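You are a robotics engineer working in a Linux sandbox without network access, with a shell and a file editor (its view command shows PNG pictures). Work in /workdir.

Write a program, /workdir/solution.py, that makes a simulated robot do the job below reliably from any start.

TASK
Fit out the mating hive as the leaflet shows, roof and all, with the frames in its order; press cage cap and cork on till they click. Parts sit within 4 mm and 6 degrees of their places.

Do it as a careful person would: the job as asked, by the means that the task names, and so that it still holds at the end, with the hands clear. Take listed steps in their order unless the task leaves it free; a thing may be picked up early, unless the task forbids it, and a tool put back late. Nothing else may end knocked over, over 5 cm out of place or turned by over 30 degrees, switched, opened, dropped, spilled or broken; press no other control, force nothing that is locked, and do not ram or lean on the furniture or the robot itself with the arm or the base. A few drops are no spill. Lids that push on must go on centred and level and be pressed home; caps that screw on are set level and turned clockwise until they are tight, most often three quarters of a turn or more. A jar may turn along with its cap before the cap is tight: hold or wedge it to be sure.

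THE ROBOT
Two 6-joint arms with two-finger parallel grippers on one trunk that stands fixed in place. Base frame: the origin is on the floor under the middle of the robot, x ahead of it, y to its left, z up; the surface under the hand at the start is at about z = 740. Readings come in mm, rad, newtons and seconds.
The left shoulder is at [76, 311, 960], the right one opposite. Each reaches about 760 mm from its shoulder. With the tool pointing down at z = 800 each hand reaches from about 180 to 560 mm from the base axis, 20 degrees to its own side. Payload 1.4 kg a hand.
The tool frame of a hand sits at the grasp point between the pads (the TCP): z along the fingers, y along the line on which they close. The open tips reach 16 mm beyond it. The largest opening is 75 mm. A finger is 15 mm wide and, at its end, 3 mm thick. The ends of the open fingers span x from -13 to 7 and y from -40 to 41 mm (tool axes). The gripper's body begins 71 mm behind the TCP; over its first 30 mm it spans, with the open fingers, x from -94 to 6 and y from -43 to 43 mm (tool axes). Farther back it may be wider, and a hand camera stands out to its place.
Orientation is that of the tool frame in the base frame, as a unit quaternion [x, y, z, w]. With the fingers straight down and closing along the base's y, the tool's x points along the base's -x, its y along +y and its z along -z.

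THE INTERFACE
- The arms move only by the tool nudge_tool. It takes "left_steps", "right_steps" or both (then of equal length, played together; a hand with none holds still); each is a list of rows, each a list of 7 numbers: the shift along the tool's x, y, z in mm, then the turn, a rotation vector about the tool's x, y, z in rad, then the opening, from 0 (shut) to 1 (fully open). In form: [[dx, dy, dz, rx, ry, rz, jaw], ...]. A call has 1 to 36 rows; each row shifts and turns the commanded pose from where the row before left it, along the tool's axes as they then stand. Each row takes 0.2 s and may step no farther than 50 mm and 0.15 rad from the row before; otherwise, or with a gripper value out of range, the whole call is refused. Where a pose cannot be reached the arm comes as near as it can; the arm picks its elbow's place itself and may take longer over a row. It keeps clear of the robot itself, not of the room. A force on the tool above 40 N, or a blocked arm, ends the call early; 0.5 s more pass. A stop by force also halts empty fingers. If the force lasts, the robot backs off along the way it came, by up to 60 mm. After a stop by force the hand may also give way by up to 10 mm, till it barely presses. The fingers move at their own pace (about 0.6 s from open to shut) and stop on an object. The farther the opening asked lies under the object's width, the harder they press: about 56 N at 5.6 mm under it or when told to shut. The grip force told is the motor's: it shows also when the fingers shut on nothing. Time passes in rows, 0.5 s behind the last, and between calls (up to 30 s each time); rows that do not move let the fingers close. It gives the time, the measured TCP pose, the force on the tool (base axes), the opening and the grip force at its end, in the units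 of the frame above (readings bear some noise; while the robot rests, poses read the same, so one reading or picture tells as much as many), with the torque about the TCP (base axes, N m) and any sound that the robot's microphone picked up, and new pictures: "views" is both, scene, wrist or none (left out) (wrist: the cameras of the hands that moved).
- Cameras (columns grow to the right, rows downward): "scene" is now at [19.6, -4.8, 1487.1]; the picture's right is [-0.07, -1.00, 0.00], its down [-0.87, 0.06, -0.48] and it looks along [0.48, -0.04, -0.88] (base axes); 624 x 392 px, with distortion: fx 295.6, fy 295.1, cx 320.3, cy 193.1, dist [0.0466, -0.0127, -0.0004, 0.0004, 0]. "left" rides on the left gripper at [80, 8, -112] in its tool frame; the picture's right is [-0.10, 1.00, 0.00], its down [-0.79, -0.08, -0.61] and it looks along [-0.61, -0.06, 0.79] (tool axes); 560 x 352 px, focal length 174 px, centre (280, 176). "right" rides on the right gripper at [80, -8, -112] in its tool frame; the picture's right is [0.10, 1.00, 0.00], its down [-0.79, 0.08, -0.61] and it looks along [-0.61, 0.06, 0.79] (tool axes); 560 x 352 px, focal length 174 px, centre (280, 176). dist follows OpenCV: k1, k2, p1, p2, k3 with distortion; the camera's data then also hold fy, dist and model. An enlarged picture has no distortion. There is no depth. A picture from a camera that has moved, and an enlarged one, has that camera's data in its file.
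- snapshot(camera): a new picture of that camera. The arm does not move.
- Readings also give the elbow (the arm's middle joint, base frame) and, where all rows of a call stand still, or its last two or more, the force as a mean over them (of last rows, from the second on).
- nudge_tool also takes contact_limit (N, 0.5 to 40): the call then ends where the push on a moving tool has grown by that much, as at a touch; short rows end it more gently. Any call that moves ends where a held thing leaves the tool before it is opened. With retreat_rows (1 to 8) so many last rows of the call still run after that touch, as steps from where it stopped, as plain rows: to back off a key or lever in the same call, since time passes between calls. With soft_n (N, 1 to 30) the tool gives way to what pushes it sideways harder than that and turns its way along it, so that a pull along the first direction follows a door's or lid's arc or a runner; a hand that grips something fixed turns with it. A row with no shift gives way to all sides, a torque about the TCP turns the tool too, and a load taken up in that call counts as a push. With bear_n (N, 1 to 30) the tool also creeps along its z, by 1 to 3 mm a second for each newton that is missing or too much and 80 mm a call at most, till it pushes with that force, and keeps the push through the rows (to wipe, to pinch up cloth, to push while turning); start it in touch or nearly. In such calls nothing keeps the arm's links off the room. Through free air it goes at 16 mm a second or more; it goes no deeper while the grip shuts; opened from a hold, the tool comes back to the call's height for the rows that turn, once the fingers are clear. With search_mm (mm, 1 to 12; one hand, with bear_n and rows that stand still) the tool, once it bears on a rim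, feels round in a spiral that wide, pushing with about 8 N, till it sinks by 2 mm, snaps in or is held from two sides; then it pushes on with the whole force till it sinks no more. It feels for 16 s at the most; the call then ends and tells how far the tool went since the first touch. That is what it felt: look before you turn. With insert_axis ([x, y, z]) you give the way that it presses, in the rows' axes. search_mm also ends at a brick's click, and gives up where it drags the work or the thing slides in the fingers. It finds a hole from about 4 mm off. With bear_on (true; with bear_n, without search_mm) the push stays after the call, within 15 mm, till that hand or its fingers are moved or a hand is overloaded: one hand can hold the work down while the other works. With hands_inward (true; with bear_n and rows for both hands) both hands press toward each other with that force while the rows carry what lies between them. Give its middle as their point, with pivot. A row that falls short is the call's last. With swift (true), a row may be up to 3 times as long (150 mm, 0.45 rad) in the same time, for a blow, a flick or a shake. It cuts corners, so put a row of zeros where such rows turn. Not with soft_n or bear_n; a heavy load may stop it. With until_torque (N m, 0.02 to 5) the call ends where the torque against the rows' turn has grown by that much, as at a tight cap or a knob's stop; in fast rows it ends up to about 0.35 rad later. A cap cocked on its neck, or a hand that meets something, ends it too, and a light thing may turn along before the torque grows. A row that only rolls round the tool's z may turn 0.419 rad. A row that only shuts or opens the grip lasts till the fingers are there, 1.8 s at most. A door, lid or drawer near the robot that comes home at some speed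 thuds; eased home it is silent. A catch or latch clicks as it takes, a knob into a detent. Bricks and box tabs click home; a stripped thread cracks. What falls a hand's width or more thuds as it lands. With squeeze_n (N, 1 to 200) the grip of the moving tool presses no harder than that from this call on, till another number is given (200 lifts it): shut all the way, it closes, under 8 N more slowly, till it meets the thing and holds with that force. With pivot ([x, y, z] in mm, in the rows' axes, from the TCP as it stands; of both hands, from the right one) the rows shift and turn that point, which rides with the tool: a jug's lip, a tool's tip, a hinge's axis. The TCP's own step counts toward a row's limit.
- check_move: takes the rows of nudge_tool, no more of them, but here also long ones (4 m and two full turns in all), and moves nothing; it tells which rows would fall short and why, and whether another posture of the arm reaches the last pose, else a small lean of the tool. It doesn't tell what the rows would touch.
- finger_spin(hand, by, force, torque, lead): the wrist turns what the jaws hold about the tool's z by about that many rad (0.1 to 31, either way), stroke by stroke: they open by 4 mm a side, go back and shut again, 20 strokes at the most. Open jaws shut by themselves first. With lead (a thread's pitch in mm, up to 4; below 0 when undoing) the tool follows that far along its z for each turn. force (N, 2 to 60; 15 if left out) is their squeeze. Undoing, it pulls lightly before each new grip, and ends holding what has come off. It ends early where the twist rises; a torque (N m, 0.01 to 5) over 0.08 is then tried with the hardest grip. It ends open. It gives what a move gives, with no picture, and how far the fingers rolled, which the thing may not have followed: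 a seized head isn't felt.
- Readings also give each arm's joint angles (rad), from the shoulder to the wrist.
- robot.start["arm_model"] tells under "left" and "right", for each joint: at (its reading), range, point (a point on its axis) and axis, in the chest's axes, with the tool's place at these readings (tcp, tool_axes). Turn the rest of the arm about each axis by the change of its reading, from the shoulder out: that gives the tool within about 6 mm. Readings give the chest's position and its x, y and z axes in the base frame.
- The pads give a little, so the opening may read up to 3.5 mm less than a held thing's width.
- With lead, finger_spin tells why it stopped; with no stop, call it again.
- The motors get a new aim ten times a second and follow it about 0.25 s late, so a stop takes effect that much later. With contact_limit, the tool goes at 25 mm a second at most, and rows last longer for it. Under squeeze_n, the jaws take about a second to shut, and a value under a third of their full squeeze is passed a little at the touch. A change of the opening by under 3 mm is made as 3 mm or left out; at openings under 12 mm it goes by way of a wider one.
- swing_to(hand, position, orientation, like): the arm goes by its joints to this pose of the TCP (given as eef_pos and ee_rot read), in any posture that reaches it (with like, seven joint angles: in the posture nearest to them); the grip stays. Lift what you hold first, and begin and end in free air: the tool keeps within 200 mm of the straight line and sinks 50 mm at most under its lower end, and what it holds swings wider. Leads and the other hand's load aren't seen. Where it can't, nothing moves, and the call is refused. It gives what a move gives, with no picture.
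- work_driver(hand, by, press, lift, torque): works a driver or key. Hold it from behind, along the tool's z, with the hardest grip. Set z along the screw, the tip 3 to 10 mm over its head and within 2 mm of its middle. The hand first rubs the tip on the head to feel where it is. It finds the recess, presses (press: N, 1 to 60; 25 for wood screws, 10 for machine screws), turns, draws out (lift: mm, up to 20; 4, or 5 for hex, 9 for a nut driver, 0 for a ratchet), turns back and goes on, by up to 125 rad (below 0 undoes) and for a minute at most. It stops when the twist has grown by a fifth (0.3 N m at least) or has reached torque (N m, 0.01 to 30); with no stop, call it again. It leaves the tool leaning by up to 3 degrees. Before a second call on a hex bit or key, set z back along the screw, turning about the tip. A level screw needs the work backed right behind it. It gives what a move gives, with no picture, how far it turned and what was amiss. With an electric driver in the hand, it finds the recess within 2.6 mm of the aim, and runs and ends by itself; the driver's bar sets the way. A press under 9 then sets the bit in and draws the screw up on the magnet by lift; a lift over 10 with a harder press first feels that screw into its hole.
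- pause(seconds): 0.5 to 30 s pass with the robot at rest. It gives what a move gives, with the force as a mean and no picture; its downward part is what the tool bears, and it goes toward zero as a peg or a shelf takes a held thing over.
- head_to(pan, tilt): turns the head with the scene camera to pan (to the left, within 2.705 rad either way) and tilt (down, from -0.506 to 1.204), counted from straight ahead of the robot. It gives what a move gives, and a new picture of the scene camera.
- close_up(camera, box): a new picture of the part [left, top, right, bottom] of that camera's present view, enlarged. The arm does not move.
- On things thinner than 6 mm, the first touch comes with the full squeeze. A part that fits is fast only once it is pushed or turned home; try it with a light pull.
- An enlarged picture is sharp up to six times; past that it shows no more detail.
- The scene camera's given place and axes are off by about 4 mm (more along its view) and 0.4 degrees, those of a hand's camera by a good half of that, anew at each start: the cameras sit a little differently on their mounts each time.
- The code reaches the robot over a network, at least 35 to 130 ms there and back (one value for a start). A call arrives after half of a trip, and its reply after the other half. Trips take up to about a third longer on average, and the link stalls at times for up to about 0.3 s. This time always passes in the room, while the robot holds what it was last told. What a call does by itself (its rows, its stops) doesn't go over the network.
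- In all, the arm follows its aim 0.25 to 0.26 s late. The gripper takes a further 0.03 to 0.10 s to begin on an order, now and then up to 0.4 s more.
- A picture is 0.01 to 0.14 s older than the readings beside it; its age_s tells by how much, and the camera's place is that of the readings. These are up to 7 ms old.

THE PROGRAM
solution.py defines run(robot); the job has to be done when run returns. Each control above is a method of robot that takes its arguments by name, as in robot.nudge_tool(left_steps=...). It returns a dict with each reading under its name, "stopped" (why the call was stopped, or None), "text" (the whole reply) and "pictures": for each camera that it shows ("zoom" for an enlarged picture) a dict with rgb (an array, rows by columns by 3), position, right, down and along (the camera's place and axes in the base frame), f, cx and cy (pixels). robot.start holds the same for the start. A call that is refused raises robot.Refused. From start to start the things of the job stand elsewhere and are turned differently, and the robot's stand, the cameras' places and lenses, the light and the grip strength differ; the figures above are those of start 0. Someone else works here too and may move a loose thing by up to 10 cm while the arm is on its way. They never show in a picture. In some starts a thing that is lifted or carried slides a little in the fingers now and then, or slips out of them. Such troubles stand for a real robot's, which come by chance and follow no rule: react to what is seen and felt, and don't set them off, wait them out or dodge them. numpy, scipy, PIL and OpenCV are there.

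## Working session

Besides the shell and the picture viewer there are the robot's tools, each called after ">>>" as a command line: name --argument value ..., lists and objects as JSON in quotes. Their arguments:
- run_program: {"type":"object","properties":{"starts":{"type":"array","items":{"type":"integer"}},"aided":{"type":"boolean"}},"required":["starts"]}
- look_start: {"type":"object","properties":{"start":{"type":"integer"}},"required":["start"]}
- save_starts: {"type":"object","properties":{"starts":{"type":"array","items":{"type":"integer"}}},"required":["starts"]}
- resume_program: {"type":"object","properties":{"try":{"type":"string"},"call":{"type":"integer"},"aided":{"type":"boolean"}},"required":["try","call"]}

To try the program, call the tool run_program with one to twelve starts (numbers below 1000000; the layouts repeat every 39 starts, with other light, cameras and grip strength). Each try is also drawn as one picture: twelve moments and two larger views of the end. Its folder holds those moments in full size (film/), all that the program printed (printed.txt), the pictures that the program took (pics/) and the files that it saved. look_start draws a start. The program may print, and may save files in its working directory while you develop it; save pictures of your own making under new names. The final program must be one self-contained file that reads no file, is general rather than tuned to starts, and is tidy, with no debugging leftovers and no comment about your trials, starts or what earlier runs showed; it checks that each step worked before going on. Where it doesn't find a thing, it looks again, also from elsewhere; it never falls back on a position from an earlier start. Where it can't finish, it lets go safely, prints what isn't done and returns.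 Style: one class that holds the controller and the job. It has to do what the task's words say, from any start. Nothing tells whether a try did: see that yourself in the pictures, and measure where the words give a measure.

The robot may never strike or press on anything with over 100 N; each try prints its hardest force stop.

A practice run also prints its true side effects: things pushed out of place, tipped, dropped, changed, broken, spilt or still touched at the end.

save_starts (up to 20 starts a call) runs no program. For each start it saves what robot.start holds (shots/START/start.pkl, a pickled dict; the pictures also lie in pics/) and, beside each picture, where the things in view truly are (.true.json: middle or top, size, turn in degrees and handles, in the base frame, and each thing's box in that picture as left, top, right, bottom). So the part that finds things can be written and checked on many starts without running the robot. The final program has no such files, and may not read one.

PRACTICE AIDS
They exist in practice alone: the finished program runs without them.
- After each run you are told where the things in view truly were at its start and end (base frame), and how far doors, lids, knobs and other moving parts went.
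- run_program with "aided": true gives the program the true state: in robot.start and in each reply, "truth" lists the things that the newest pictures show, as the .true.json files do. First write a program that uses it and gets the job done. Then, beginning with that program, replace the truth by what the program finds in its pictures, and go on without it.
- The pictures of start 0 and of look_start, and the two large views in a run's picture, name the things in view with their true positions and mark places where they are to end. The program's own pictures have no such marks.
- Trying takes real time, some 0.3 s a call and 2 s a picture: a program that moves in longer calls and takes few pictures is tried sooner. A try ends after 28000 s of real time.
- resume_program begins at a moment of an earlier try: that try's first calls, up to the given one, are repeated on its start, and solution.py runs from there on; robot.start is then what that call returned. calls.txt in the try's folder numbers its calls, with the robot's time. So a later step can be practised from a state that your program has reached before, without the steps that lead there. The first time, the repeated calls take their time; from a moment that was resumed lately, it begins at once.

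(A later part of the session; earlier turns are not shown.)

```bash
cd /workdir; cat src/78_job.py src/79_run.py
```

```text
    # ------------------------------------------------------------ the job

    def reserved(self):
        """The rack's own place, while it is away."""
        return [] if self.rack_home is None else [body("rack", self.rack_home, "place of the rack")]

    def best_stand(self, staying, kept_clear=()):
        things = self.things | {place.name: place for place in self.reserved()}
        return choose_stand(things, self.ground, staying, self.poor_stands, kept_clear)

    def stops_for(self, thing, kept_clear=(), rests=1):
        """Ways to set a thing down, in its first few rests, that leave the floor before the entrance free."""
        due = self.due()[0]
        apron = [body("apron", self.things["box"].at)] * (due in STEPS[:2] and (due.name != thing.name or bool(kept_clear)))
        return [way for rest in rests_of(thing.kind)[:rests]
                for way in free_stops(thing.kind, rest, self.obstacles(thing), [*apron, *self.reserved(), *kept_clear], self.ground)
                if mismatch(thing.kind, way[0], thing.at) > 25]

    def open_ways(self, thing, ways, ignored):
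        loose = [other for other in self.obstacles(thing, *ignored) if other.kind in CLEARING and not other.base]
        return [way for way in ways if gaps(carry_balls(way, filling(thing.kind)), loose).min() > 0]

    def plan(self, thing, goals, ignored=()):
        """The moves that take a thing to one of some ways, were some other things gone; None if there are none."""
        obstacles, upright = self.obstacles(thing, *ignored), thing.at[2, :3] @ rests_of(thing.kind)[0][2, :3] > 0.9
        return choose_moves(grasps_of(thing.kind), lifting_way(thing.kind, thing.at, obstacles), self.open_ways(thing, goals, ignored),
                            partial(self.stops_for, thing, rests=1 if upright else 4), obstacles, self.ground)

    def plan_shoves(self, thing, goals, ignored=()):
        """Strokes that bring a thing to where a hand can take it, and then the moves to its goals; None if there are none."""
        grasps, obstacles = grasps_of(thing.kind), self.obstacles(thing, *ignored)
        goals = [way for way in self.open_ways(thing, goals, ignored) if len(goals) > 1 or best_hold(grasps, way, obstacles)]
        if not goals or corners_of(thing)[:, 2].min() > TABLE + 3:
            return None
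        priors = np.tile(np.where(np.isfinite(rough_costs(grasps, turned_about(thing))).any((0, 1)), DETOUR, np.inf), (2, 1))
        if len(goals) == 1:
            balls = carry_balls(goals[0][0] @ grasps.tools, hand_balls("left", grasps.widths + 9))
            suited = np.isfinite(rough_costs(grasps, goals)[0]) & (gaps(balls, obstacles).min(1) > 1)
            priors -= DETOUR * np.repeat(suited.reshape(2, -1, grasps.alike).any(2), grasps.alike, axis=1)
        chains = ((chain, body(thing.kind, chain[-1].poses[-1], thing.name))
                  for chain in choose_shoves(thing, priors + grasps.costs, obstacles, self.ground))
        for chain, shoved_thing in islice((pair for pair in chains if lifting_cost(pair[1], obstacles) < np.inf), 8):
            moves = self.plan(shoved_thing, goals, ignored)
            if moves:
                return chain + moves
        return None

    def move_to_stop(self, thing, move):
        self.set_down(self.take(thing, move), move.join, move.openings[1])

    def clear_away(self, thing, kept_clear, staying):
        """Takes a loose thing a step toward a place where it is out of the way; tells whether it could."""
        if thing.kind == "box":
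            stand = self.best_stand(staying, kept_clear)
            return len(stand.route) > 1 and self.move_box(stand, staying)
        vacated = self.vacated.get(thing.name, [])
        for lanes in [vacated + kept_clear, kept_clear][not vacated:]:
            stops = self.stops_for(thing, lanes) or self.stops_for(thing, kept_clear[-2:])
            moves = self.plan(thing, stops)
            if moves:
                break
        if self.unblock(thing, stops, moves, staying):
            return True
        if moves:
            self.vacated[thing.name] = vacated + kept_clear
            self.move_to_stop(thing, moves[0])
        return bool(moves)

    def unblock(self, thing, goals, moves, staying):
        """Clears away what keeps the hand off a thing, or shoves that, if the moves to its goals are poor or none; tells whether it did."""
        limit = price(moves) - DETOUR - 3
        if limit < 4:
            return False
        ends = np.array([[*middle_of(thing), 0], *[[*way[-1, :3, 3], 0] for way in goals if len(goals) == 1]])
        near = [other for other in self.obstacles(thing, *staying) if not other.base and gaps(ends, [other], 240.0).min() < 240]
        loose = sorted((other for other in near if other.kind in CLEARING), key=lambda other: -CLEARING[other.kind])
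        boxes = [other for other in near if other.kind == "box"]

        def better_moves(*arguments):
            others = self.plan(*arguments)
            return others if price(others) < limit else None

        planners = [better_moves] if moves else [self.plan, self.plan_shoves]
        for ignored, planner in list(product([[], *filter(None, (loose, boxes and boxes + loose))], planners))[1:]:
            found = planner(thing, goals, ignored)
            if not found:
                continue
            aside = [other for other in ignored if gaps(carry_balls(other.at, filling(other.kind)), lanes_of(thing, found)).min() > 5]
            for spared in [aside, *([other] for other in ignored)]:
                fewer = [other for other in ignored if not among(other, spared)]
                without = 0 < len(fewer) < len(ignored) and planner(thing, goals, fewer)
                ignored, found = (fewer, without) if without else (ignored, found)
            if not ignored:
                self.shove(thing, found[0])
                return True
            if len(staying) < 3 and any(self.clear_away(other, lanes_of(thing, found), [*staying, thing]) for other in ignored[::-1]):
                return True
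        return not moves and len(staying) < 3 and self.slide_aside(thing, goals, loose, staying)

    def in_rack(self):
        racks = [thing for thing in self.obstacles() if thing.kind == "rack"]
        return [thing for rack in racks for thing in self.obstacles(rack)
                if (np.abs(carry(inverse(rack.at), middle_of(thing))[:2]) < (125, 55)).all()]

    @contextmanager
    def loaded_rack(self):
        """Lets what hangs in the rack count as a part of it for a while."""
        hanging = self.in_rack()
        for thing in hanging:
            thing.base = "rack"
        try:
            yield
        finally:
            for thing in hanging:
                thing.base = None

    def routes_for(self, thing, staying):
        away = thing.kind == "rack" and self.rack_home is not None
        with self.loaded_rack():
            slides = slides_of(thing, self.obstacles() + self.reserved() * (not away), self.ground, staying)
        return routes_near(thing, self.rack_home if away else thing.at, slides)

    def slide(self, thing, berth, staying):
        """Clears one thing out of the way of the box or the rack, or else slides that along its route; tells whether it could."""
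        if berth.blockers:
            lanes = [body(thing.kind, at) for at in berth.route]
            return any(self.clear_away(other, lanes, [*staying, thing]) for other in berth.blockers)
        if thing.kind == "rack" and self.rack_home is None:
            self.rack_home = thing.at
        with self.loaded_rack():
            self.drag(thing, smoothed(berth.route))
        return True

    def would_do(self, thing, goals, ignored, other, at):
        """Tells whether a thing could be got to its goals, were some things gone and another one elsewhere."""
        with self.loaded_rack():
            before = other.at
            self.shift(other, at)
            goals = [at @ inverse(before) @ way for way in goals] if other.kind == "box" and len(goals) == 1 else goals
            found = self.plan(thing, goals, ignored) or self.plan_shoves(thing, goals, ignored)
            self.shift(other, before)
        return bool(found)

    def slide_aside(self, thing, goals, loose, staying):
        """Makes way for a hand where the rack or the open box keeps it off a thing; tells whether it did."""
        heavy = [self.things[name] for name in ("rack", "box")[:2 - bool(self.things["crown board"].base)] if name in self.things]
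        heavy = [other for other in heavy if not among(other, staying) and not among(thing, self.in_rack())]
        for other, ignored in [(other, loose) for other in heavy] + [(one, [two, *loose]) for two, one in permutations(heavy, 2)]:
            trial = partial(self.would_do, thing, goals)
            if trial([other, *ignored], other, other.at) and not trial(ignored, other, other.at):
                for berth in islice(self.routes_for(other, [*staying, thing]), 70):
                    if trial(ignored, other, berth.route[-1]):
                        return self.slide(other, berth, [*staying, thing])
        return False

    def rack_is_back(self):
        return self.rack_home is None or off_place("rack", self.things["rack"].at, self.rack_home) < RACK_LEEWAY + 5

    def put_rack_back(self):
        """Takes the rack a step toward its place; tells whether there is no more to be done about it."""
        if self.rack_is_back():
            return True
        rack, staying = self.things["rack"], [self.things["box"]]
        berth = next(self.routes_for(rack, staying))
        return off_place("rack", berth.route[-1], self.rack_home) > RACK_LEEWAY or not self.slide(rack, berth, staying)

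    def shut_in(self, stand):
        """The loose parts that a hand could hardly take when they are due, were the box at the end of its route."""
        fixed, hive = [thing for thing in self.obstacles() if thing.name not in PARTS], [body("box", stand.route[-1])]
        for part in STEPS:
            thing = self.things[part.name]
            if not thing.base and part.kind in CLEARING and self.fetched.count(part.name) < 12:
                if lifting_cost(thing, fixed + hive) > min(lifting_cost(thing, fixed) + 9, 99 if CLEARING[part.kind] < 20 else np.inf):
                    yield thing
            if part.name == "crown board":
                hive.append(body("roof", stand.route[-1] @ SEATS["roof"]))

    def move_box(self, stand, staying, fetched=()):
        """Clears one thing out of the box's way, or else slides the box along its route; tells whether it could."""
        kept_clear = [body("box", at) for at in stand.route] + [body("apron", stand.route[-1])]
        for thing in [*fetched, *stand.blockers]:
            self.fetched.append(thing.name)
            berth = [body("berth", stand.route[-1])] * among(thing, fetched)
            if self.clear_away(thing, berth + kept_clear, staying and [*staying, self.things["box"]]):
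                return True
        if len(stand.route) > 1 and not stand.blockers:
            self.drag(self.things["box"], smoothed(stand.route))
            self.look_over(STEPS[:2])
            return True
        return False

    def place_box(self):
        """Turns and slides the box toward where the arms can work on it; tells whether it already stands there."""
        stuck = []
        while len(stuck) < 4:
            stand = self.best_stand(stuck)
            if self.move_box(stand, [], [] if stuck else list(self.shut_in(stand))):
                return False
            if not stand.blockers:
                break
            stuck += stand.blockers
        return True

    def fetch_shut_in(self):
        """Fetches one of the parts that the closed hive would shut in; tells whether none is left."""
        stand = Record(route=self.things["box"].at[None], blockers=[])
        return not self.move_box(stand, [], list(self.shut_in(stand)))

    def make_room(self, thing):
        """Tries another stand for the box where no hand can bring a part to its place."""
        if lifting_cost(thing, self.obstacles(thing)) < np.inf:
            self.poor_stands.append(self.things["box"].at)
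        if self.things["crown board"].base or self.place_box():
            self.forget(thing)
            raise RuntimeError(f"no hand can bring the {thing.name} to its place")

    def fit_part(self, part):
        """Takes a part a step toward its seat; tells whether it is there."""
        thing, base = self.things[part.name], self.things[part.base]
        seat, gate = base.at @ part.seat, min(part.gates)
        shift, turn = off_seat(part.kind, thing.at, seat)
        engaged = (np.linalg.norm(turn) < 22 * DEG and np.linalg.norm(np.cross(shift, part.outward)) < 13
                   and np.linalg.norm(shift) < part.depth + 8)
        if engaged:
            way, gates = way_home(part), {gate: part.gates[gate]}
            moves = choose_moves(grasps_of(part.kind), thing.at[None], [base.at @ way], list, self.obstacles(thing), self.ground)
        else:
            way, gates = part.way, part.gates
            moves = self.plan(thing, [base.at @ way])
        if not (engaged and moves) and self.unblock(thing, [base.at @ way], moves, [self.things["box"]]):
            return False
        if not moves:
            self.make_room(thing)
            return False
        if len(moves) > 1:
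            self.move_to_stop(thing, moves[0])
            return False
        way = inverse(base.at) @ moves[0].join
        arm = self.take(thing, moves[0])
        if not engaged:
            if is_small(thing) and self.stereo(arm, base.at @ way[max(gates)] @ inverse(arm.grip)) < 1.3 * FAIR_STEREO:
                self.show(arm, base.at @ way[-1] @ inverse(arm.grip), base)
            self.travel(arm, base.at @ way[-1] @ inverse(arm.grip))
            self.sight(arm, base, with_head=True)
            self.glide(arm, base.at @ way[:max(gates):-1] @ inverse(arm.grip))
        self.insert(arm, part, way, gates, engaged and shift @ part.outward > 2.5)
        self.let_go(arm, moves[0].openings[1])
        if part.push == CLICKING_PUSH:
            self.click_home(arm, part)
        return self.inspect(part, arm)

    def sits_right(self, part):
        """Tells whether a part is on its seat, as far as it is known, and if so notes that it is fitted."""
        thing, seat = self.things[part.name], self.things[part.base].at @ part.seat
        shift, turn = off_seat(part.kind, thing.at, seat)
        shift -= min(shift @ part.outward, 0) * part.outward
        level = np.abs(carry(thing.at, thing.shape.hull)[:, 2] - carry(seat, thing.shape.hull)[:, 2]).max() < 4.5
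        placed = np.linalg.norm(shift[:2]) < part.play and abs(turn[2]) * thing.shape.half[:2].max() < part.play + 0.5
        if part.push == CLICKING_PUSH:
            level, placed, shift = part.name in self.clicked, np.linalg.norm(shift) < 12, 0 * shift
        thing.base = part.base if level and placed else None
        if thing.base:
            self.shift(thing, nearest(part.kind, seat @ pose(shift * [1, 1, 0], turn * Z), thing.at))
        return bool(thing.base)

    def inspect(self, part, arm=None):
        """Looks at a part that has been put, in doubt also from elsewhere; tells whether it sits right."""
        thing, base = self.things[part.name], self.things[part.base]
        thing.base = None
        for again in (False, True):
            seat = nearest(part.kind, base.at @ part.seat, thing.at)
            focus, doubts = np.r_[corners_of(thing), around(seat, 30)], {"unsure": thing, "loose": True, "guesses": [seat]}
            if again:
                points = carry(seat, thing.shape.edges[:, :2].mean(1))
                arm = self.face(points, np.ones(len(points)), self.arms.values())
                self.look(arm)
            if arm:
                shown = support(self.look(arm, focus, with_head=True, **doubts), thing)
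            else:
                shown = support(self.interpret([self.head_view(np.r_[focus, corners_of(base)])], **doubts), thing)
            if (shown > 0.25 or again and part.name in self.clicked) and self.sits_right(part):
                return True
            if arm and shown > (0.2 if again else WELL_BORNE):
                return False
        self.forget(thing)
        raise RuntimeError(f"the {part.name} doesn't show at its place")

    def look_over(self, parts):
        """Inspects fitted parts once more, from the head; those that have shifted are due again."""
        for part in parts:
            if self.things[part.name].base:
                for arm in self.arms.values():
                    self.park(arm)
                self.inspect(part)
        return True

    # ------------------------------------------------------------ getting out of trouble

    def free_hand(self, arm):
        """Puts back what a hand still holds, or else opens it, and parks it."""
        if arm.parked:
            return
        self.relax(arm)
        if arm.held and arm.opening > max(arm.width - 4, 1.5) and len(arm.origin.leave) > 1:
            way, arm.way_out = arm.way_out, []
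            if len(way):
                outer = way[np.linalg.norm((way - way[0])[:, :3, 3], axis=1) > np.linalg.norm((arm.held.at - way[0])[:3, 3])]
                self.glide(arm, np.r_[outer[:-1], way[-1:]] @ inverse(arm.grip), 8, no_loads)
            self.set_down(arm, arm.origin.leave, arm.origin.openings[0])
        else:
            if arm.held and len(arm.origin.leave) > 1:
                self.forget(arm.held)
            self.let_go(arm, max(arm.jaw, arm.opening + 10))
        self.park(arm)

    def persist(self, action):
        """Repeats an action till it tells that its aim is met, recovering from troubles; tells whether it was met."""
        troubles, shaken = 0, False
        for _ in range(40):
            try:
                if shaken:
                    for arm in self.arms.values():
                        self.free_hand(arm)
                    self.survey()
                shaken, self.at_hand = False, None
                if action():
                    return True
            except RuntimeError as trouble:
                print(f"Trouble: {trouble}.")
                if self.at_hand:
                    shun(*self.at_hand)
                troubles, shaken, self.at_hand = troubles + 1, True, None
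                if troubles > 7:
                    break
        return False

    def give_up(self):
        """Leaves both hands empty and clear, as far as that can be done."""
        for arm, _ in product(self.arms.values(), range(3)):
            try:
                self.free_hand(arm)
            except RuntimeError as trouble:
                print(f"Trouble: {trouble}.")

    def due(self):
        return [part for part in STEPS if part.name not in self.things or not self.things[part.name].base]

    def advance(self):
        """Takes the next part a step toward its seat; tells whether it is there."""
        return all((part.name != "crown board" or self.fetch_shut_in()) and self.fit_part(part)
                   and self.look_over(RECHECKS.get(part.name, [])) for part in self.due()[:1])

    def run(self):
        going = self.persist(self.survey) and self.persist(self.place_box)
        for _ in range(len(STEPS) + 8):
            self.persist(self.put_rack_back)
            going = going and self.persist(self.advance)
        self.give_up()
        if not self.rack_is_back():
            print("The rack isn't back in its place.")
        print("Not fitted: " + ", ".join(part.name for part in self.due()) + "." if self.due() else "The hive is fitted out.")


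def run(robot):
    HiveFitter(robot).run()
```

```bash
cd /workdir; cat src/72_look.py src/73_survey.py; cat dev/hooks.py; cat tools/mock.py
```

```text
    # ------------------------------------------------------------ looking

    def blind_balls(self):
        return np.concatenate([np.r_[carry_balls(tool_of(arm), hand_balls(hand, arm.opening)) + [0, 0, 0, 2],
                                     arm_balls(hand, arm.q + offsets_of(arm)) + [0, 0, 0, 12]]
                               for hand, arm in self.arms.items()])

    def hand_view(self, arm, focus=None):
        """A picture from a hand, enlarged around some points if they are given."""
        arm.lens.at = eye_of(arm)
        if focus is None:
            picture = self.order("snapshot", camera=arm.hand)["pictures"][arm.hand]
        else:
            picture = self.order("close_up", camera=arm.hand, box=box_around(arm.lens, focus, 1.5, 3.2))["pictures"]["zoom"]
        view = view_of(picture, eye_of(arm), self.blind_balls())
        view.table = arm.table = balance(view, arm.table)
        view.play, view.errors = eye_play(arm)
        return view

    def head_view(self, focus):
        """A picture from the head, enlarged around some points."""
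        picture = self.order("close_up", camera="scene", box=box_around(self.head, focus, 2, 6))["pictures"]["zoom"]
        view = view_of(picture, self.head.at, self.blind_balls())
        view.table = balance(view, self.head.table)
        view.play = freedoms(view.at, [3, 3, 2, 0.15 * DEG, 0.15 * DEG, 0.15 * DEG])
        return view

    def stereo(self, arm, tool):
        """How well (0 to 1) the head would tell the place of a hand's load along the sight of that hand's camera."""
        points = carry(tool @ arm.grip, arm.held.shape.edges[:, :2].mean(1))
        blind = np.r_[carry_balls(tool, hand_balls(arm.hand, arm.opening)),
                      arm_balls(arm.hand, solve(arm.hand, tool)[0]) + [0, 0, 0, 12]]
        share = visible(Record(**{**vars(self.head), "blind": blind}), self.obstacles(arm.held), points).mean()
        return share * np.linalg.norm(np.cross(unit(points.mean(0) - self.head.at[:3, 3]), tool[:3, :3] @ CAMERA_SIGHT))

    def show(self, arm, near, base):
        """Holds a load where the head sees it well, not far from a tool pose, and looks at it together with a base."""
        middle, marks = carry(near @ arm.grip, arm.held.shape.middle), carry(base.at, base.shape.edges[:, :2].mean(1))
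        tools = (pose(middle + self.dice.uniform((-70, -70, 0), (70, 70, 90), (1500, 3)))
                 @ spin(Z, self.dice.uniform(-1.8, 1.8, 1500)) @ pose(turn=0.3 * self.dice.normal(size=(1500, 3)))
                 @ pose(-middle) @ near)
        postures, room = solve(arm.hand, tools)

        def merit(k):
            shown = in_sight(Record(**{**vars(arm.lens), "at": tools[k] @ arm.mount}), marks).mean()
            detour = span(arm.hand, postures[k], solve(arm.hand, near)[0])
            return self.stereo(arm, tools[k]).clip(max=0.6) + 0.5 * min(shown, 0.8) - detour / 2500

        some = np.flatnonzero(room > 0.15)[:400]
        some = some[self.clearance(arm, postures[some]) > 22][:150] if len(some) else some
        if len(some):
            self.travel(arm, tools[max(some, key=merit)])
            self.sight(arm, base, with_head=True)

    def showing(self, views):
        """The things of which the views should show something, the sharpest first."""
        things, finest = [thing for thing in self.obstacles() if thing.kind != "leaflet"], {}
        marks = [carry(thing.at, thing.shape.edges[:, :2].mean(1)) for thing in things]
        points, owners = np.concatenate(marks), np.repeat(np.arange(len(things)), list(map(len, marks)))
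        for view in views:
            grain = np.linalg.norm(points - view.at[:3, 3], axis=1) / view.f
            for k in np.flatnonzero(visible(view, things, points) & (grain < 2.5)):
                finest[owners[k]] = min(finest.get(owners[k], np.inf), grain[k])
        return [things[number] for number in sorted(finest, key=finest.get)]

    def match(self, views, wanted, carrier, unsure, loose, width, depth):
        """Fits the views' cameras and the wanted things to each other; the first view is the carrier's.

        An unsure thing may have slid, and if loose it may also be tilted or raised. The carrier's load may have slid
        in the fingers, along its camera's sight by depth. width widens all that. What the views don't bear out stays as it was known.
        """
        held = carrier and carrier.held
        load = self.riders(held) if held else []
        play = [([view, *load * (view is views[0])], view.play) for view in views]
        for thing in wanted:
            radius, slides = np.linalg.norm(thing.shape.half), not thing.base or thing.kind == "crown board"
            if thing is held:
                along_sight = tool_of(carrier) @ frame_of((0, 0, 0), Y, CAMERA_SIGHT)
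                twists = width * freedoms(along_sight, [2.5, 1.2, depth, 1.5 * DEG, 4 * DEG, 1.5 * DEG])
            elif thing is unsure and loose:
                twists = in_the_air(thing, 2.5 * width, width * min(2.5 / radius, 0.06))[1]
            else:
                spread = (1 + 1.5 * slides) * width if thing is unsure else 0.4 + 0.4 * slides + slides * bool(thing.base)
                twists = on_table(thing, spread, spread / radius)[1]
            play.append((self.riders(thing), twists))
        before = [thing.at for thing in wanted]
        result = fit(views, self.obstacles(), wanted, play)
        for thing, at in zip(wanted, before):
            if support(result, thing) < 0.2 and not thing.base:
                self.shift(thing, at)
        return result

    def interpret(self, views, carrier=None, unsure=None, loose=False, guesses=(), depth=2.5):
        """Matches views in several ways, each from what was known, and keeps the best fit.

        guesses are other poses from which the unsure thing may have slid; they are given the benefit of the doubt.
        """
        chief = [thing for thing in (carrier and carrier.held, unsure) if thing]
        wanted = chief + [thing for thing in self.showing(views) if not among(thing, chief)][:8]
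        members = [*views, *self.obstacles()]
        known, best = [member.at for member in members], None
        for guess, width in (*[(guess, 1) for guess in guesses], (None, 1), (None, 3)):
            if width > 1 and best.merit > WELL_BORNE + 0.03:
                break
            for member, at in zip(members, known):
                member.at = at
            if guess is not None:
                self.shift(unsure, guess)
            if carrier:
                self.follow(carrier, carrier.first_grip)
            result = self.match(views, wanted, carrier, unsure, loose and guess is None, width, depth)
            result.merit = np.mean([support(result, thing) for thing in chief] or [support(result)]) + 0.04 * (guess is not None)
            if not best or result.merit > best.merit + 0.03:
                best, best.views, best.poses = result, views, [member.at for member in members]
        for member, at in zip(members, best.poses):
            member.at = at
        return best

    def look(self, arm, focus=None, with_head=False, **doubts):
        """Takes a picture from a hand and learns from it where the hand, its load and the things around are; gives the fit."""
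        views = [self.hand_view(arm, focus)]
        if with_head:
            shown = [corners_of(thing) for thing in (arm.held, doubts.get("unsure")) if thing]
            views.append(self.head_view(np.concatenate(shown)))
        gauged = arm.held and with_head and self.stereo(arm, tool_of(arm)) > FAIR_STEREO
        result = self.interpret(views, arm, depth=0.5 if arm.held and is_small(arm.held) and not gauged else 2.5, **doubts)
        if support(result) > 0.2:
            errors, arm.calibrated = views[0].errors, True
            arm.error = arm.error + errors @ result.amounts[:6]
            arm.doubt = arm.doubt - 0.9 * errors @ (np.eye(6) - result.covariance[:6, :6]) @ errors.T
        if arm.held:
            if support(result, arm.held) > 0.25:
                arm.grip = inverse(tool_of(arm)) @ arm.held.at
            if mismatch(arm.held.kind, arm.grip, arm.first_grip) > 8 or gauged and support(result, arm.held) > 0.33:
                arm.first_grip = arm.grip
            self.follow(arm, arm.grip)
        return result

    def sight(self, arm, thing, **options):
        """Looks at a thing that the hand is about to work on; it may have been moved meanwhile."""
        before = thing.at
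        result = self.look(arm, unsure=thing, loose=not thing.base and not lies_firmly(thing), **options)
        if support(result, thing) < WELL_BORNE and not thing.base:
            views = [self.hand_view(arm, around(thing.at, 130)), self.head_view(around(thing.at, 170))]
            shown = max(self.refind(thing, views, 125), support(result, thing) - 0.05)
            if shown < 0.22 and proof(views, self.obstacles(), thing).share > 0.3 and thing.kind != "box":
                self.forget(thing)
                raise RuntimeError(f"the {thing.name} is gone")
        if mismatch(thing.kind, thing.at, before) > 22:
            raise RuntimeError(f"the {thing.name} isn't where it was")

    def refind(self, thing, views, reach):
        """Searches views for a thing that has slid from its known place; gives how well its pose is then borne out."""
        others, centre = self.obstacles(thing), pose(middle_of(thing) * [1, 1, 0])
        rest = spin(Z, -heading(thing.at)) @ inverse(centre) @ thing.at
        known = tried(views, others, thing.kind, thing.at, on_table, DEG)
        known = max(credit(proof(views, self.obstacles(), thing)), credit(known.proof) if known else 0)
        found = search(views, others, thing.kind, [rest], centre[:2, 3], (reach, reach))
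        if found and credit(found.proof) > max(known + 0.08, 0.35):
            self.shift(thing, nearest(thing.kind, found.at, thing.at))
            return credit(found.proof)
        return known

    def face(self, points, needs, arms):
        """Brings the best of some hands to where its camera shows the neediest points; gives that arm."""
        options = [choose_viewpoint(arm, points, needs, self.obstacles(), self.lost.values(), self.dice) for arm in arms]
        best = max(options, key=lambda option: option.merit)
        self.travel(best.arm, best.tool)
        return best.arm


    # ------------------------------------------------------------ surveying

    def overview(self):
        """Views of the whole table from the head: a sharp one, stitched from enlarged parts, and a wide one."""
        for arm in self.arms.values():
            self.park(arm)
        if self.head:
            picture = self.order("snapshot", camera="scene")["pictures"]["scene"]
        else:
            picture = self.order("head_to", pan=0, tilt=0.95)["pictures"]["scene"]
        wide = view_of(picture, self.head.at if self.head else camera_pose(picture), self.blind_balls())
        pixels = project(wide, OVERVIEW)[0].clip(0, wide.size)
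        tile = np.ceil((np.ptp(pixels, axis=0) / [24, 10]).max()) * np.array([8, 5])
        first = (pixels.min(0) + pixels.max(0) - tile * [3, 2]).clip(0, 2 * (wide.size - tile * [3, 2])) // 2
        tiles = [self.order("close_up", camera="scene", box=np.r_[corner, corner + tile].astype(int).tolist())["pictures"]["zoom"]
                 for corner in first + tile * list(product(range(3), range(2)))]
        sharp = view_of(stitch(tiles), wide.at, wide.blind)
        sharp.table = wide.table = balance(sharp, TABLE_TONE)
        self.head = wide
        return sharp, wide

    def align(self, view):
        """Fits the head's pose and the things to each other; their sizes tell how the head stands to the table."""
        wanted = [thing for thing in self.things.values() if thing.kind != "leaflet" and not thing.base]
        play = [(self.riders(thing), on_table(thing, 15, 3 * DEG)[1]) for thing in wanted]
        play.append(([view], freedoms(view.at, [3, 3, 5, 0.4 * DEG, 0.4 * DEG, 0.4 * DEG])))
        fit([view], list(self.things.values()), wanted, play, (2, 2, 2))
        self.head.at = view.at

    def seek(self, names, views, least, attitudes=rests_of):
        """Searches views for missing things and keeps those that earn some credit, best first; gives the doubtful finds.

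        A lost thing may lie in any of its attitudes near where it was last.
        """
        finds = {name: find(views, self.obstacles(), KINDS[name]) for name in names if name not in self.things}
        for part in (part for part in STEPS if part.name in finds.keys() & self.lost.keys() and part.base in self.things):
            seat = self.things[part.base].at @ part.seat
            if np.linalg.norm((seat - self.lost[part.name].at)[:2, 3]) < 80:
                seated = tried(views, self.obstacles(), part.kind, seat, on_table, 2 * DEG, 1.4)
                finds[part.name] = best_of([finds[part.name], seated])
        for name in finds.keys() & self.lost.keys():
            if not finds[name] or credit(finds[name].proof) < SURE:
                finds[name] = best_of([finds[name], search(views, self.obstacles(), KINDS[name], attitudes(KINDS[name]),
                                                           self.lost[name].at[:2, 3], (170, 170), fallen=True)])
        doubtful = []
        for name, thing in sorted(((n, t) for n, t in finds.items() if t), key=lambda entry: -credit(entry[1].proof)):
            if credit(thing.proof) > least and fits_in(thing.kind, thing.at, self.obstacles(), 6):
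                thing.name, self.things[name] = name, thing
                self.lost.pop(name, None)
            else:
                thing.name = name
                doubtful.append(thing)
        return doubtful

    def peek(self, points, needs, arms):
        """Looks from the best of some hands at the neediest points; gives a wide view and an enlarged one."""
        arm = self.face(points, needs, arms)
        if not arm.calibrated:
            self.look(arm)
        wide = self.look(arm).views[0]
        gains = needs * sharpness(wide, self.obstacles(), points)
        centre = points[np.argmax((np.linalg.norm(points[:, None] - points, axis=2) < 100) @ gains)]
        return [wide, self.hand_view(arm, around(pose(centre), 110))]

    def recheck(self, view):
        """Follows the loose things that have slid, and forgets those that should show but don't."""
        for thing in self.obstacles():
            if thing.base or thing.kind == "leaflet" or proof([view], self.obstacles(), thing).share < 0.5:
                continue
            before = thing.at
            result = fit([view], self.obstacles(), [thing], [(self.riders(thing), on_table(thing, 4, 2 * DEG)[1])])
            if support(result, thing) < 0.3:
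                self.shift(thing, before)
            if thing.kind in ("box", *CLEARING) and credit(proof([view], self.obstacles(), thing)) < FAIR:
                if self.refind(thing, [view], 125) < 0.15 and thing.kind != "box":
< truncated lines 248-270 >
...wide] * (name == "leaflet"), FAIR - 0.02 * turn)
            if first and not turn:
                self.align(sharp)
            doubtful += self.seek([name for name in SMALL if name not in self.lost], views, SURE - 0.025 * turn)
            missing = [name for name in (KINDS if first and turn < 4 else PARTS) if name not in self.things]
            uncalibrated = [arm for arm in self.arms.values() if not arm.calibrated]
            if not missing and not uncalibrated:
                self.ground = find_table(wide) if first else self.ground
                return True
            for thing in doubtful if turn > 1 else ():
                if thing.name in SMALL and (first or thing.name not in self.lost):
                    self.lost[thing.name] = heap_of(thing, self.obstacles())
            if first and turn == 2 and "guard" in missing and "parts block" in self.things:
                self.lost["guard"] = heap_of(self.things["parts block"], self.obstacles())
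            points, needs = self.worth_a_look(unseen, doubtful, bool(uncalibrated))
            if not turn:
                unseen *= 1 - 0.9 * sharpness(sharp, self.obstacles(), points[:len(unseen)])
                points, needs = self.worth_a_look(unseen, doubtful, bool(uncalibrated))
            views[1:] = self.peek(points, needs, uncalibrated or self.arms.values())
            unseen *= 1 - 0.9 * sharpness(views[-1], self.obstacles(), points[:len(unseen)])
        raise RuntimeError("nothing is seen of the " + ", ".join(missing))
import pickle, time, traceback, json
np.set_printoptions(precision=1,suppress=True,linewidth=200)
KIND={'hive box':'box','mouse guard':'guard','frame feeder':'feeder','feeder float':'float','queen cage':'cage','cage cap':'cap','feed cork':'cork','hive roof':'roof','frame rack':'rack'}
def dd(A,B): return np.r_[B[:3,3]-A[:3,3],turn_of(B@inverse(A))/DEG]
def V(v,p=1): return '['+' '.join(('%.*f'%(p,x)).replace('-0.0','0').replace('.0','') if p else '%d'%round(x) for x in v)+']'
class Dev(HiveFitter):
    def __init__(s,robot):
        s.f=open('log.txt','w'); s.log=[]; s.t=0; s.n=0; s.truth=[]; s.t0=time.time(); s.looks=[]; s.np=0; s.alltruth={}
        super().__init__(robot)
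    def say(s,*a): print('%d|%.0f'%(s.n,s.t),*a,file=s.f,flush=True)
    def state(s):
        return dict(things={n:(t.kind,t.at,t.base) for n,t in s.things.items()},ground=s.ground,lost=dict(s.lost),clicked=set(s.clicked),head=s.head and Record(**{**vars(s.head),'image':None}),
            arms={h:{**vars(a),'held':a.held and a.held.name,'lens':None,'origin':a.origin} for h,a in s.arms.items()},n=s.n,t=s.t)
    def restore(s,S):
        s.things={n:Record(**{**vars(body(k,at,n)),'base':b}) for n,(k,at,b) in S['things'].items()}; s.ground,s.clicked,s.head,s.n,s.lost=S['ground'],S['clicked'],S['head'],S['n'],S.get('lost',{})
        for h,a in S['arms'].items(): vars(s.arms[h]).update({**a,'lens':s.arms[h].lens,'held':a['held'] and s.things[a['held']]})
    def order(s,control,**k):
        s.n+=1
        try: r=super().order(control,**k)
        except RuntimeError: s.n-=1; raise
        s.t=r.get('time_s',s.t); s.reply=r
        extra=[l for l in r.get('text','').split('\n') if l and not l.startswith(('time_s','left_','right_','chest','head pan','left joints','right joints','stops so far'))]
        if r.get('stopped') or (extra and control not in('snapshot','close_up','head_to')): s.say('   !',control,r.get('stopped'),extra)
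        if r.get('truth') is not None and r.get('pictures'):
            s.truth=[t for t in s.truth or [] if k.get('camera')=='scene' and all(t['name']!=u['name'] for u in r['truth'])]*(s.log[-1][1] in('snapshot','close_up') if s.log else 0)+r['truth']
            for t in s.truth: s.alltruth[t['name']+(str(np.round(np.array(t['centre'])/15)) if t['name']=='brood frame' else '')]=t
        s.log.append((s.n,control,{h:(a.aim,a.q,a.opening,a.held and a.held.name,a.sag,a.slack,r.get(h+'_contact_force'),r.get(h+'_ft_torque')) for h,a in s.arms.items()},s.t))
        return r
    def force(s,arm): return V(s.reply.get(arm.hand+'_contact_force',[0]),0)
    def true_rel(s,thing,truth=None):
        "estimate minus truth of a thing's middle, relative to the box where it is seen"
        def T(th):
            c=[t for t in truth or s.truth or [] if KIND.get(t['name'],t['name'])==th.kind]
            return min(c,key=lambda t:np.linalg.norm(t['centre']-middle_of(th))) if c else None
        t=T(thing)
        if not t: return ''
        e=middle_of(thing)-t['centre']; b=s.things.get('box'); tb=b and T(b); out='err'+V(e); tilt=np.arccos(thing.at[2,2].clip(-1,1))/DEG
        if t['tilt'] or tilt>2: out+=' tilt %s/%.0f'%(t['tilt'],tilt)
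        if tb and thing is not b:
            eb=middle_of(b)-tb['centre']; loc=(np.array(t['centre'])-tb['centre'])@spin(Z,tb['yaw']*DEG)[:3,:3]+b.shape.middle-thing.shape.middle
            if np.linalg.norm(loc[:2])<150: out='rel'+V((e-eb)@b.at[:3,:3])+out[out.index(']')+1:]+' TRUE%s y%.0f'%(V(loc),wrap((t['yaw']-tb['yaw'])*DEG)/DEG)
        return out
    def interpret(s,views,carrier=None,unsure=None,loose=False,guesses=(),depth=2.5):
        pre=s.state(); r=super().interpret(views,carrier,unsure,loose,guesses,depth)
        s.looks.append(dict(n=s.n,hand=carrier and carrier.hand,pre=pre,post=s.state(),unsure=unsure and unsure.name,loose=loose,guesses=guesses,views=[Record(**{**vars(v),'image':None}) for v in r.views],truth=s.truth))
        if not carrier: s.say('  head %.2f %s %.2f %s'%(support(r),unsure.name[:5],support(r,unsure),s.true_rel(unsure)))
        return r
    def look(s,arm,focus=None,with_head=False,**k):
        e0=tool_of(arm); g0=arm.grip if arm.held else None; s.truth=[]
        r=super().look(arm,focus,with_head,**k); ch=[t for t in [arm.held,k.get('unsure')] if t]
        s.say('  look',arm.hand[0],V(dd(e0,tool_of(arm))[:3]),'' if g0 is None else 'grip'+V(dd(pose(),inverse(arm.grip)@g0),0),'%.2f'%support(r),'st%.2f'%s.stereo(arm,tool_of(arm)) if with_head and arm.held else '',' ; '.join('%s %.2f %s'%(t.name[:5],support(r,t),s.true_rel(t)) for t in ch))
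        return r
    def settle(s,arm,goal,point,weights,within,tries=5):
        m0=correction(arm,goal,point,weights).miss; n=s.n; super().settle(arm,goal,point,weights,within,tries)
        if s.n>n: s.say('  settle %.1f>%.1f/%d'%(m0,correction(arm,goal,point,weights).miss,s.n-n))
    def pinch(s,thing,move):
        s.say('PINCH',thing.name,move.hand,'cost %.1f'%move.cost,'open',V(move.openings,0),'tool',V(move.tool[:3,3],0),'z',V((thing.at@move.tool)[:3,2]*10,0),'at',V(middle_of(thing),0))
        try: return super().pinch(thing,move)
        finally: s.say('  opening',s.arms[move.hand].opening)
    def feed(s,arm,at,point,lag=5.5):
        ok=super().feed(arm,at,point,lag); s.say('  feed','%.1f'%ok,V(dd(at,arm.held.at)),s.force(arm)); return ok
    def press(s,arm,force,till):
        a=tool_of(arm); super().press(arm,force,till); s.say('  press',V(dd(a,tool_of(arm))),s.force(arm),s.heard)
    def click_home(s,arm,part): s.say('  click_home',clicked(s.heard)); super().click_home(arm,part)
    def show(s,arm,near,base): s.say('  show'); super().show(arm,near,base)
    def edge_away(s,arm): r=super().edge_away(arm); s.say('  ! edge_away',r); return r
    def drag(s,thing,route): s.say('DRAG',thing.name,V(dd(route[0],route[-1]),0)); super().drag(thing,route)
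    def shove(s,thing,st): s.say('SHOVE',thing.name,st.hand,'bearing'*int(st.bearing),V(middle_of(body(thing.kind,st.poses[-1]))-middle_of(thing),0),V(dd(thing.at,st.poses[-1])[5:],0)); a=thing.at; m=middle_of(thing); super().shove(thing,st); s.say('  shoved',V(middle_of(thing)-m,0),V(dd(a,thing.at)[5:],0))
    def move_to_stop(s,thing,m): s.say('STOP',thing.name,V(m.join[0,:3,3],0)); super().move_to_stop(thing,m)
    def refind(s,thing,views,reach): a=thing.at; c=super().refind(thing,views,reach); s.say('  refind',thing.name,'%.2f'%c,V(dd(a,thing.at),0),s.true_rel(thing)); return c
    def inspect(s,part,arm=None):
        ok=super().inspect(part,arm); sh,tu=off_seat(part.kind,s.things[part.name].at,s.things[part.base].at@part.seat); s.say('RESULT',part.name,ok,V(sh),V(tu/DEG)); return ok
    def seek(s,names,views,least,*a):
        had=set(s.things); d=super().seek(names,views,least,*a); T=list(s.alltruth.values())
        new=[t for n,t in s.things.items() if n not in had]
        if new or d: s.say('  seek',' ; '.join('%s%s %.2f %s'%('?'*any(t is o for o in d),t.name[:9],credit(t.proof),s.true_rel(t,T)) for t in new+d))
        return d
    def survey(s):
        s.say('SURVEY'); first=not s.head; ok=super().survey()
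        if first: s.leaf()
        return ok
    def leaf(s):
        if 'leaflet' in s.things:
            p=s.order('close_up',camera='scene',box=box_around(s.head,corners_of(s.things['leaflet']),2,6))['pictures']['zoom']; cv2.imwrite('leaf.png',p['rgb'][...,::-1])
    def persist(s,action):
        def logged():
            pickle.dump(s.state(),open('state%d.pkl'%s.n,'wb'))
            try: return action()
            except RuntimeError as e: s.say('TROUBLE',e); raise
        return super().persist(logged)
    def close(s):
        pickle.dump(dict(log=s.log,looks=s.looks),open('data.pkl','wb')); pickle.dump(s.alltruth,open('alltruth.pkl','wb')); s.say('real %.0f cpu %.0f'%(time.time()-s.t0,time.process_time()))
def main(robot,job):
    d=Dev(robot)
    try: job(d)
    except Exception: d.say(traceback.format_exc()); print('CRASH',traceback.format_exc()[-300:])
    finally: d.close()
"planning-only run of the whole job with ideal arms"
from data import *
import traceback
START=pickle.load(open('/workdir/shots/0/start.pkl','rb'))
GROUNDS=pickle.load(open('/workdir/dev/grounds.pkl','rb'))
HEAD=pickle.load(open(sorted(glob.glob('/workdir/runs/027_start7/state*.pkl'),key=len)[-1],'rb'))['head']
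def where(): return '<'.join('%s:%d'%(f.name,f.lineno) for f in traceback.extract_stack()[-3:-5:-1])
class Fake: start=START
class Mock(HiveFitter):
    def __init__(s,k,verbose=False):
        W=layouts()[k]
        super().__init__(Fake); s.things=W; s.ground=GROUNDS[k]; s.head=HEAD
        for a in s.arms.values(): a.q=a.aim=solve(a.hand,PARKING[a.hand])[0]; a.parked=True
        s.ev=[]; s.k=k; s.v=verbose; s.rows=0; s.nl=0; s.width=0; s.target=None
    def say(s,t):
        s.ev.append(t)
        if s.v: print('  ',t,flush=True)
    def survey(s): return True
    def forget(s,t): pass
    def relax(s,arm): pass
    def drive(s,arm,path,speed,loads=None):
        P=paced(arm.hand,np.r_[[arm.q],path],speed); s.rows+=len(P)+4; T=forward(arm.hand,P)
        balls=np.concatenate([carry_balls(T,hand_balls(arm.hand,arm.opening)),arm_balls(arm.hand,P)[:,3:]],1)
        for o in s.obstacles(arm.held,s.target):
            g=gaps(balls,[o]).min()
            if g<-.5: s.say('HIT(%s %.0f %s)'%(o.name,g,where()))
        if over_table(balls).min()<-2: s.say('HIT(table %.0f %s)'%(over_table(balls).min(),where()))
        arm.q=arm.aim=P[-1]; arm.parked=False; arm.opening=arm.jaw if arm.jaw else arm.opening
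        s.follow(arm,arm.grip)
    def settle(s,arm,goal,point,weights,within,tries=5):
        q,r=solve(arm.hand,goal)
        if r<0: s.say('UNREACH')
        arm.q=q; s.rows+=10
        if arm.held: arm.held.at=tool_of(arm)@arm.grip
    def set_jaws(s,arm,o): arm.jaw=min(o,75); arm.opening=arm.jaw or s.width-1; s.rows+=5
    def press(s,*a): s.heard='snap'; s.rows+=20
    def look(s,arm,*a,**k): s.nl+=1; return Record(borne={n:(1,100) for n in s.things},views=[])
    def pinch(s,thing,move): s.width=move.width; s.target=thing; return super().pinch(thing,move)
    def drag(s,thing,route): s.say('drag(%s)'%thing.name[:5]); super().drag(thing,route)
    def shove(s,thing,st): s.say('%s(%s,%s%.0f,%.0f)'%('draw' if st.bearing else 'shove',thing.name[:5],st.hand[0],np.linalg.norm((st.way[-1]-st.way[0])[:3,3]),diff(thing.at,st.poses[-1])[5])); s.target=thing; s.arms[st.hand].opening=0; super().shove(thing,st)
    def move_to_stop(s,thing,m): s.say('stop(%s,%s%.0f)'%(thing.name[:5],m.hand[0],m.cost)); super().move_to_stop(thing,m)
    def insert(s,arm,part,way,gates,engaged):
        s.say('%s:%s%.0f'%(part.name[:3],arm.hand[0],arm.origin.cost)); super().insert(arm,part,way,gates,engaged); s.eng=engaged
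    def show(s,arm,near,base):
        super().show(arm,near,base)
        if s.v: print('      show %.2f -> %.2f'%(s.stereo(arm,near),s.stereo(arm,tool_of(arm))))
    def slide(s,th,b,staying):
        if s.v: print('     slide',th.name,[t.name for t in staying],th.at[:2,3].round(),'->',b.route[-1][:2,3].round(),round(heading(b.route[-1])/DEG),len(b.route),[t.name for t in b.blockers],flush=True)
        return super().slide(th,b,staying)
    def edge_away(s,arm): s.say('EDGE'); return super().edge_away(arm)
    def look_over(s,parts): return True
    def unblock(s,thing,goals,moves,staying):
        t=time.time(); n=len(s.ev); r=super().unblock(thing,goals,moves,staying)
        if moves and r: s.ev.insert(n,'<%s%.0f>'%(thing.name[:3],price(moves)))
        return r
    def feed(s,arm,at,point,lag=0): s.glide(arm,[at@inverse(arm.grip)],5); return 0
    def inspect(s,part,arm=None):
        th=s.things[part.name]; seat=s.things[part.base].at@part.seat
        if part.name!='guard' or s.eng:
            c=seat@likenesses(part.kind); th.at=c[np.linalg.norm(turn_of(c@inverse(th.at)),axis=1).argmin()]
        return s.sits_right(part)
    def persist(s,action):
        for _ in range(40):
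            try:
                if action(): return True
            except RuntimeError as e: s.say('FAIL(%s)'%e); raise StopIteration
        s.say('FAIL(loop)')
def failed(k):
    m=Mock(k,True)
    for n,(kind,at,base) in pickle.load(open('/tmp/f/%d.pkl'%k,'rb')).items(): m.things[n].at,m.things[n].base=at,base
    return m
def fromrun(run,n,v=True):
    m=Mock(0,v); fs=sorted(glob.glob('/workdir/runs/%s/state*.pkl'%run),key=lambda f:int(f.split('state')[-1][:-4]))
    f=[f for f in fs if int(f.split('state')[-1][:-4])<=n][-1]; S=pickle.load(open(f,'rb'))
    m.things={n:Record(**{**vars(body(k,at,n)),'base':b}) for n,(k,at,b) in S['things'].items()}; m.ground=S['ground']; m.clicked=S['clicked']
    return m
if __name__=='__main__':
    import io,contextlib
    for k in map(int,sys.argv[1:]):
        t=time.time(); m=Mock(k,not os.environ.get('QUIET'))
        try:
            with contextlib.redirect_stdout(sys.stdout if m.v else io.StringIO()): m.run()
        except StopIteration: pass
        except Exception: m.say(traceback.format_exc())
        if any('FAIL' in e for e in m.ev):
            from top import top
            os.makedirs('/tmp/f',exist_ok=True); pickle.dump({n:(t.kind,t.at,t.base) for n,t in m.things.items()},open('/tmp/f/%d.pkl'%k,'wb'))
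            cv2.imwrite('/tmp/f/%d.png'%k,top(m.things.values(),k=.42,title='%d %s'%(k,m.ev[-1][:60])))
        print(k,'%.0fs sim%.0f looks%d'%(time.time()-t,m.rows*.2,m.nl),' '.join(m.ev),flush=True)
```

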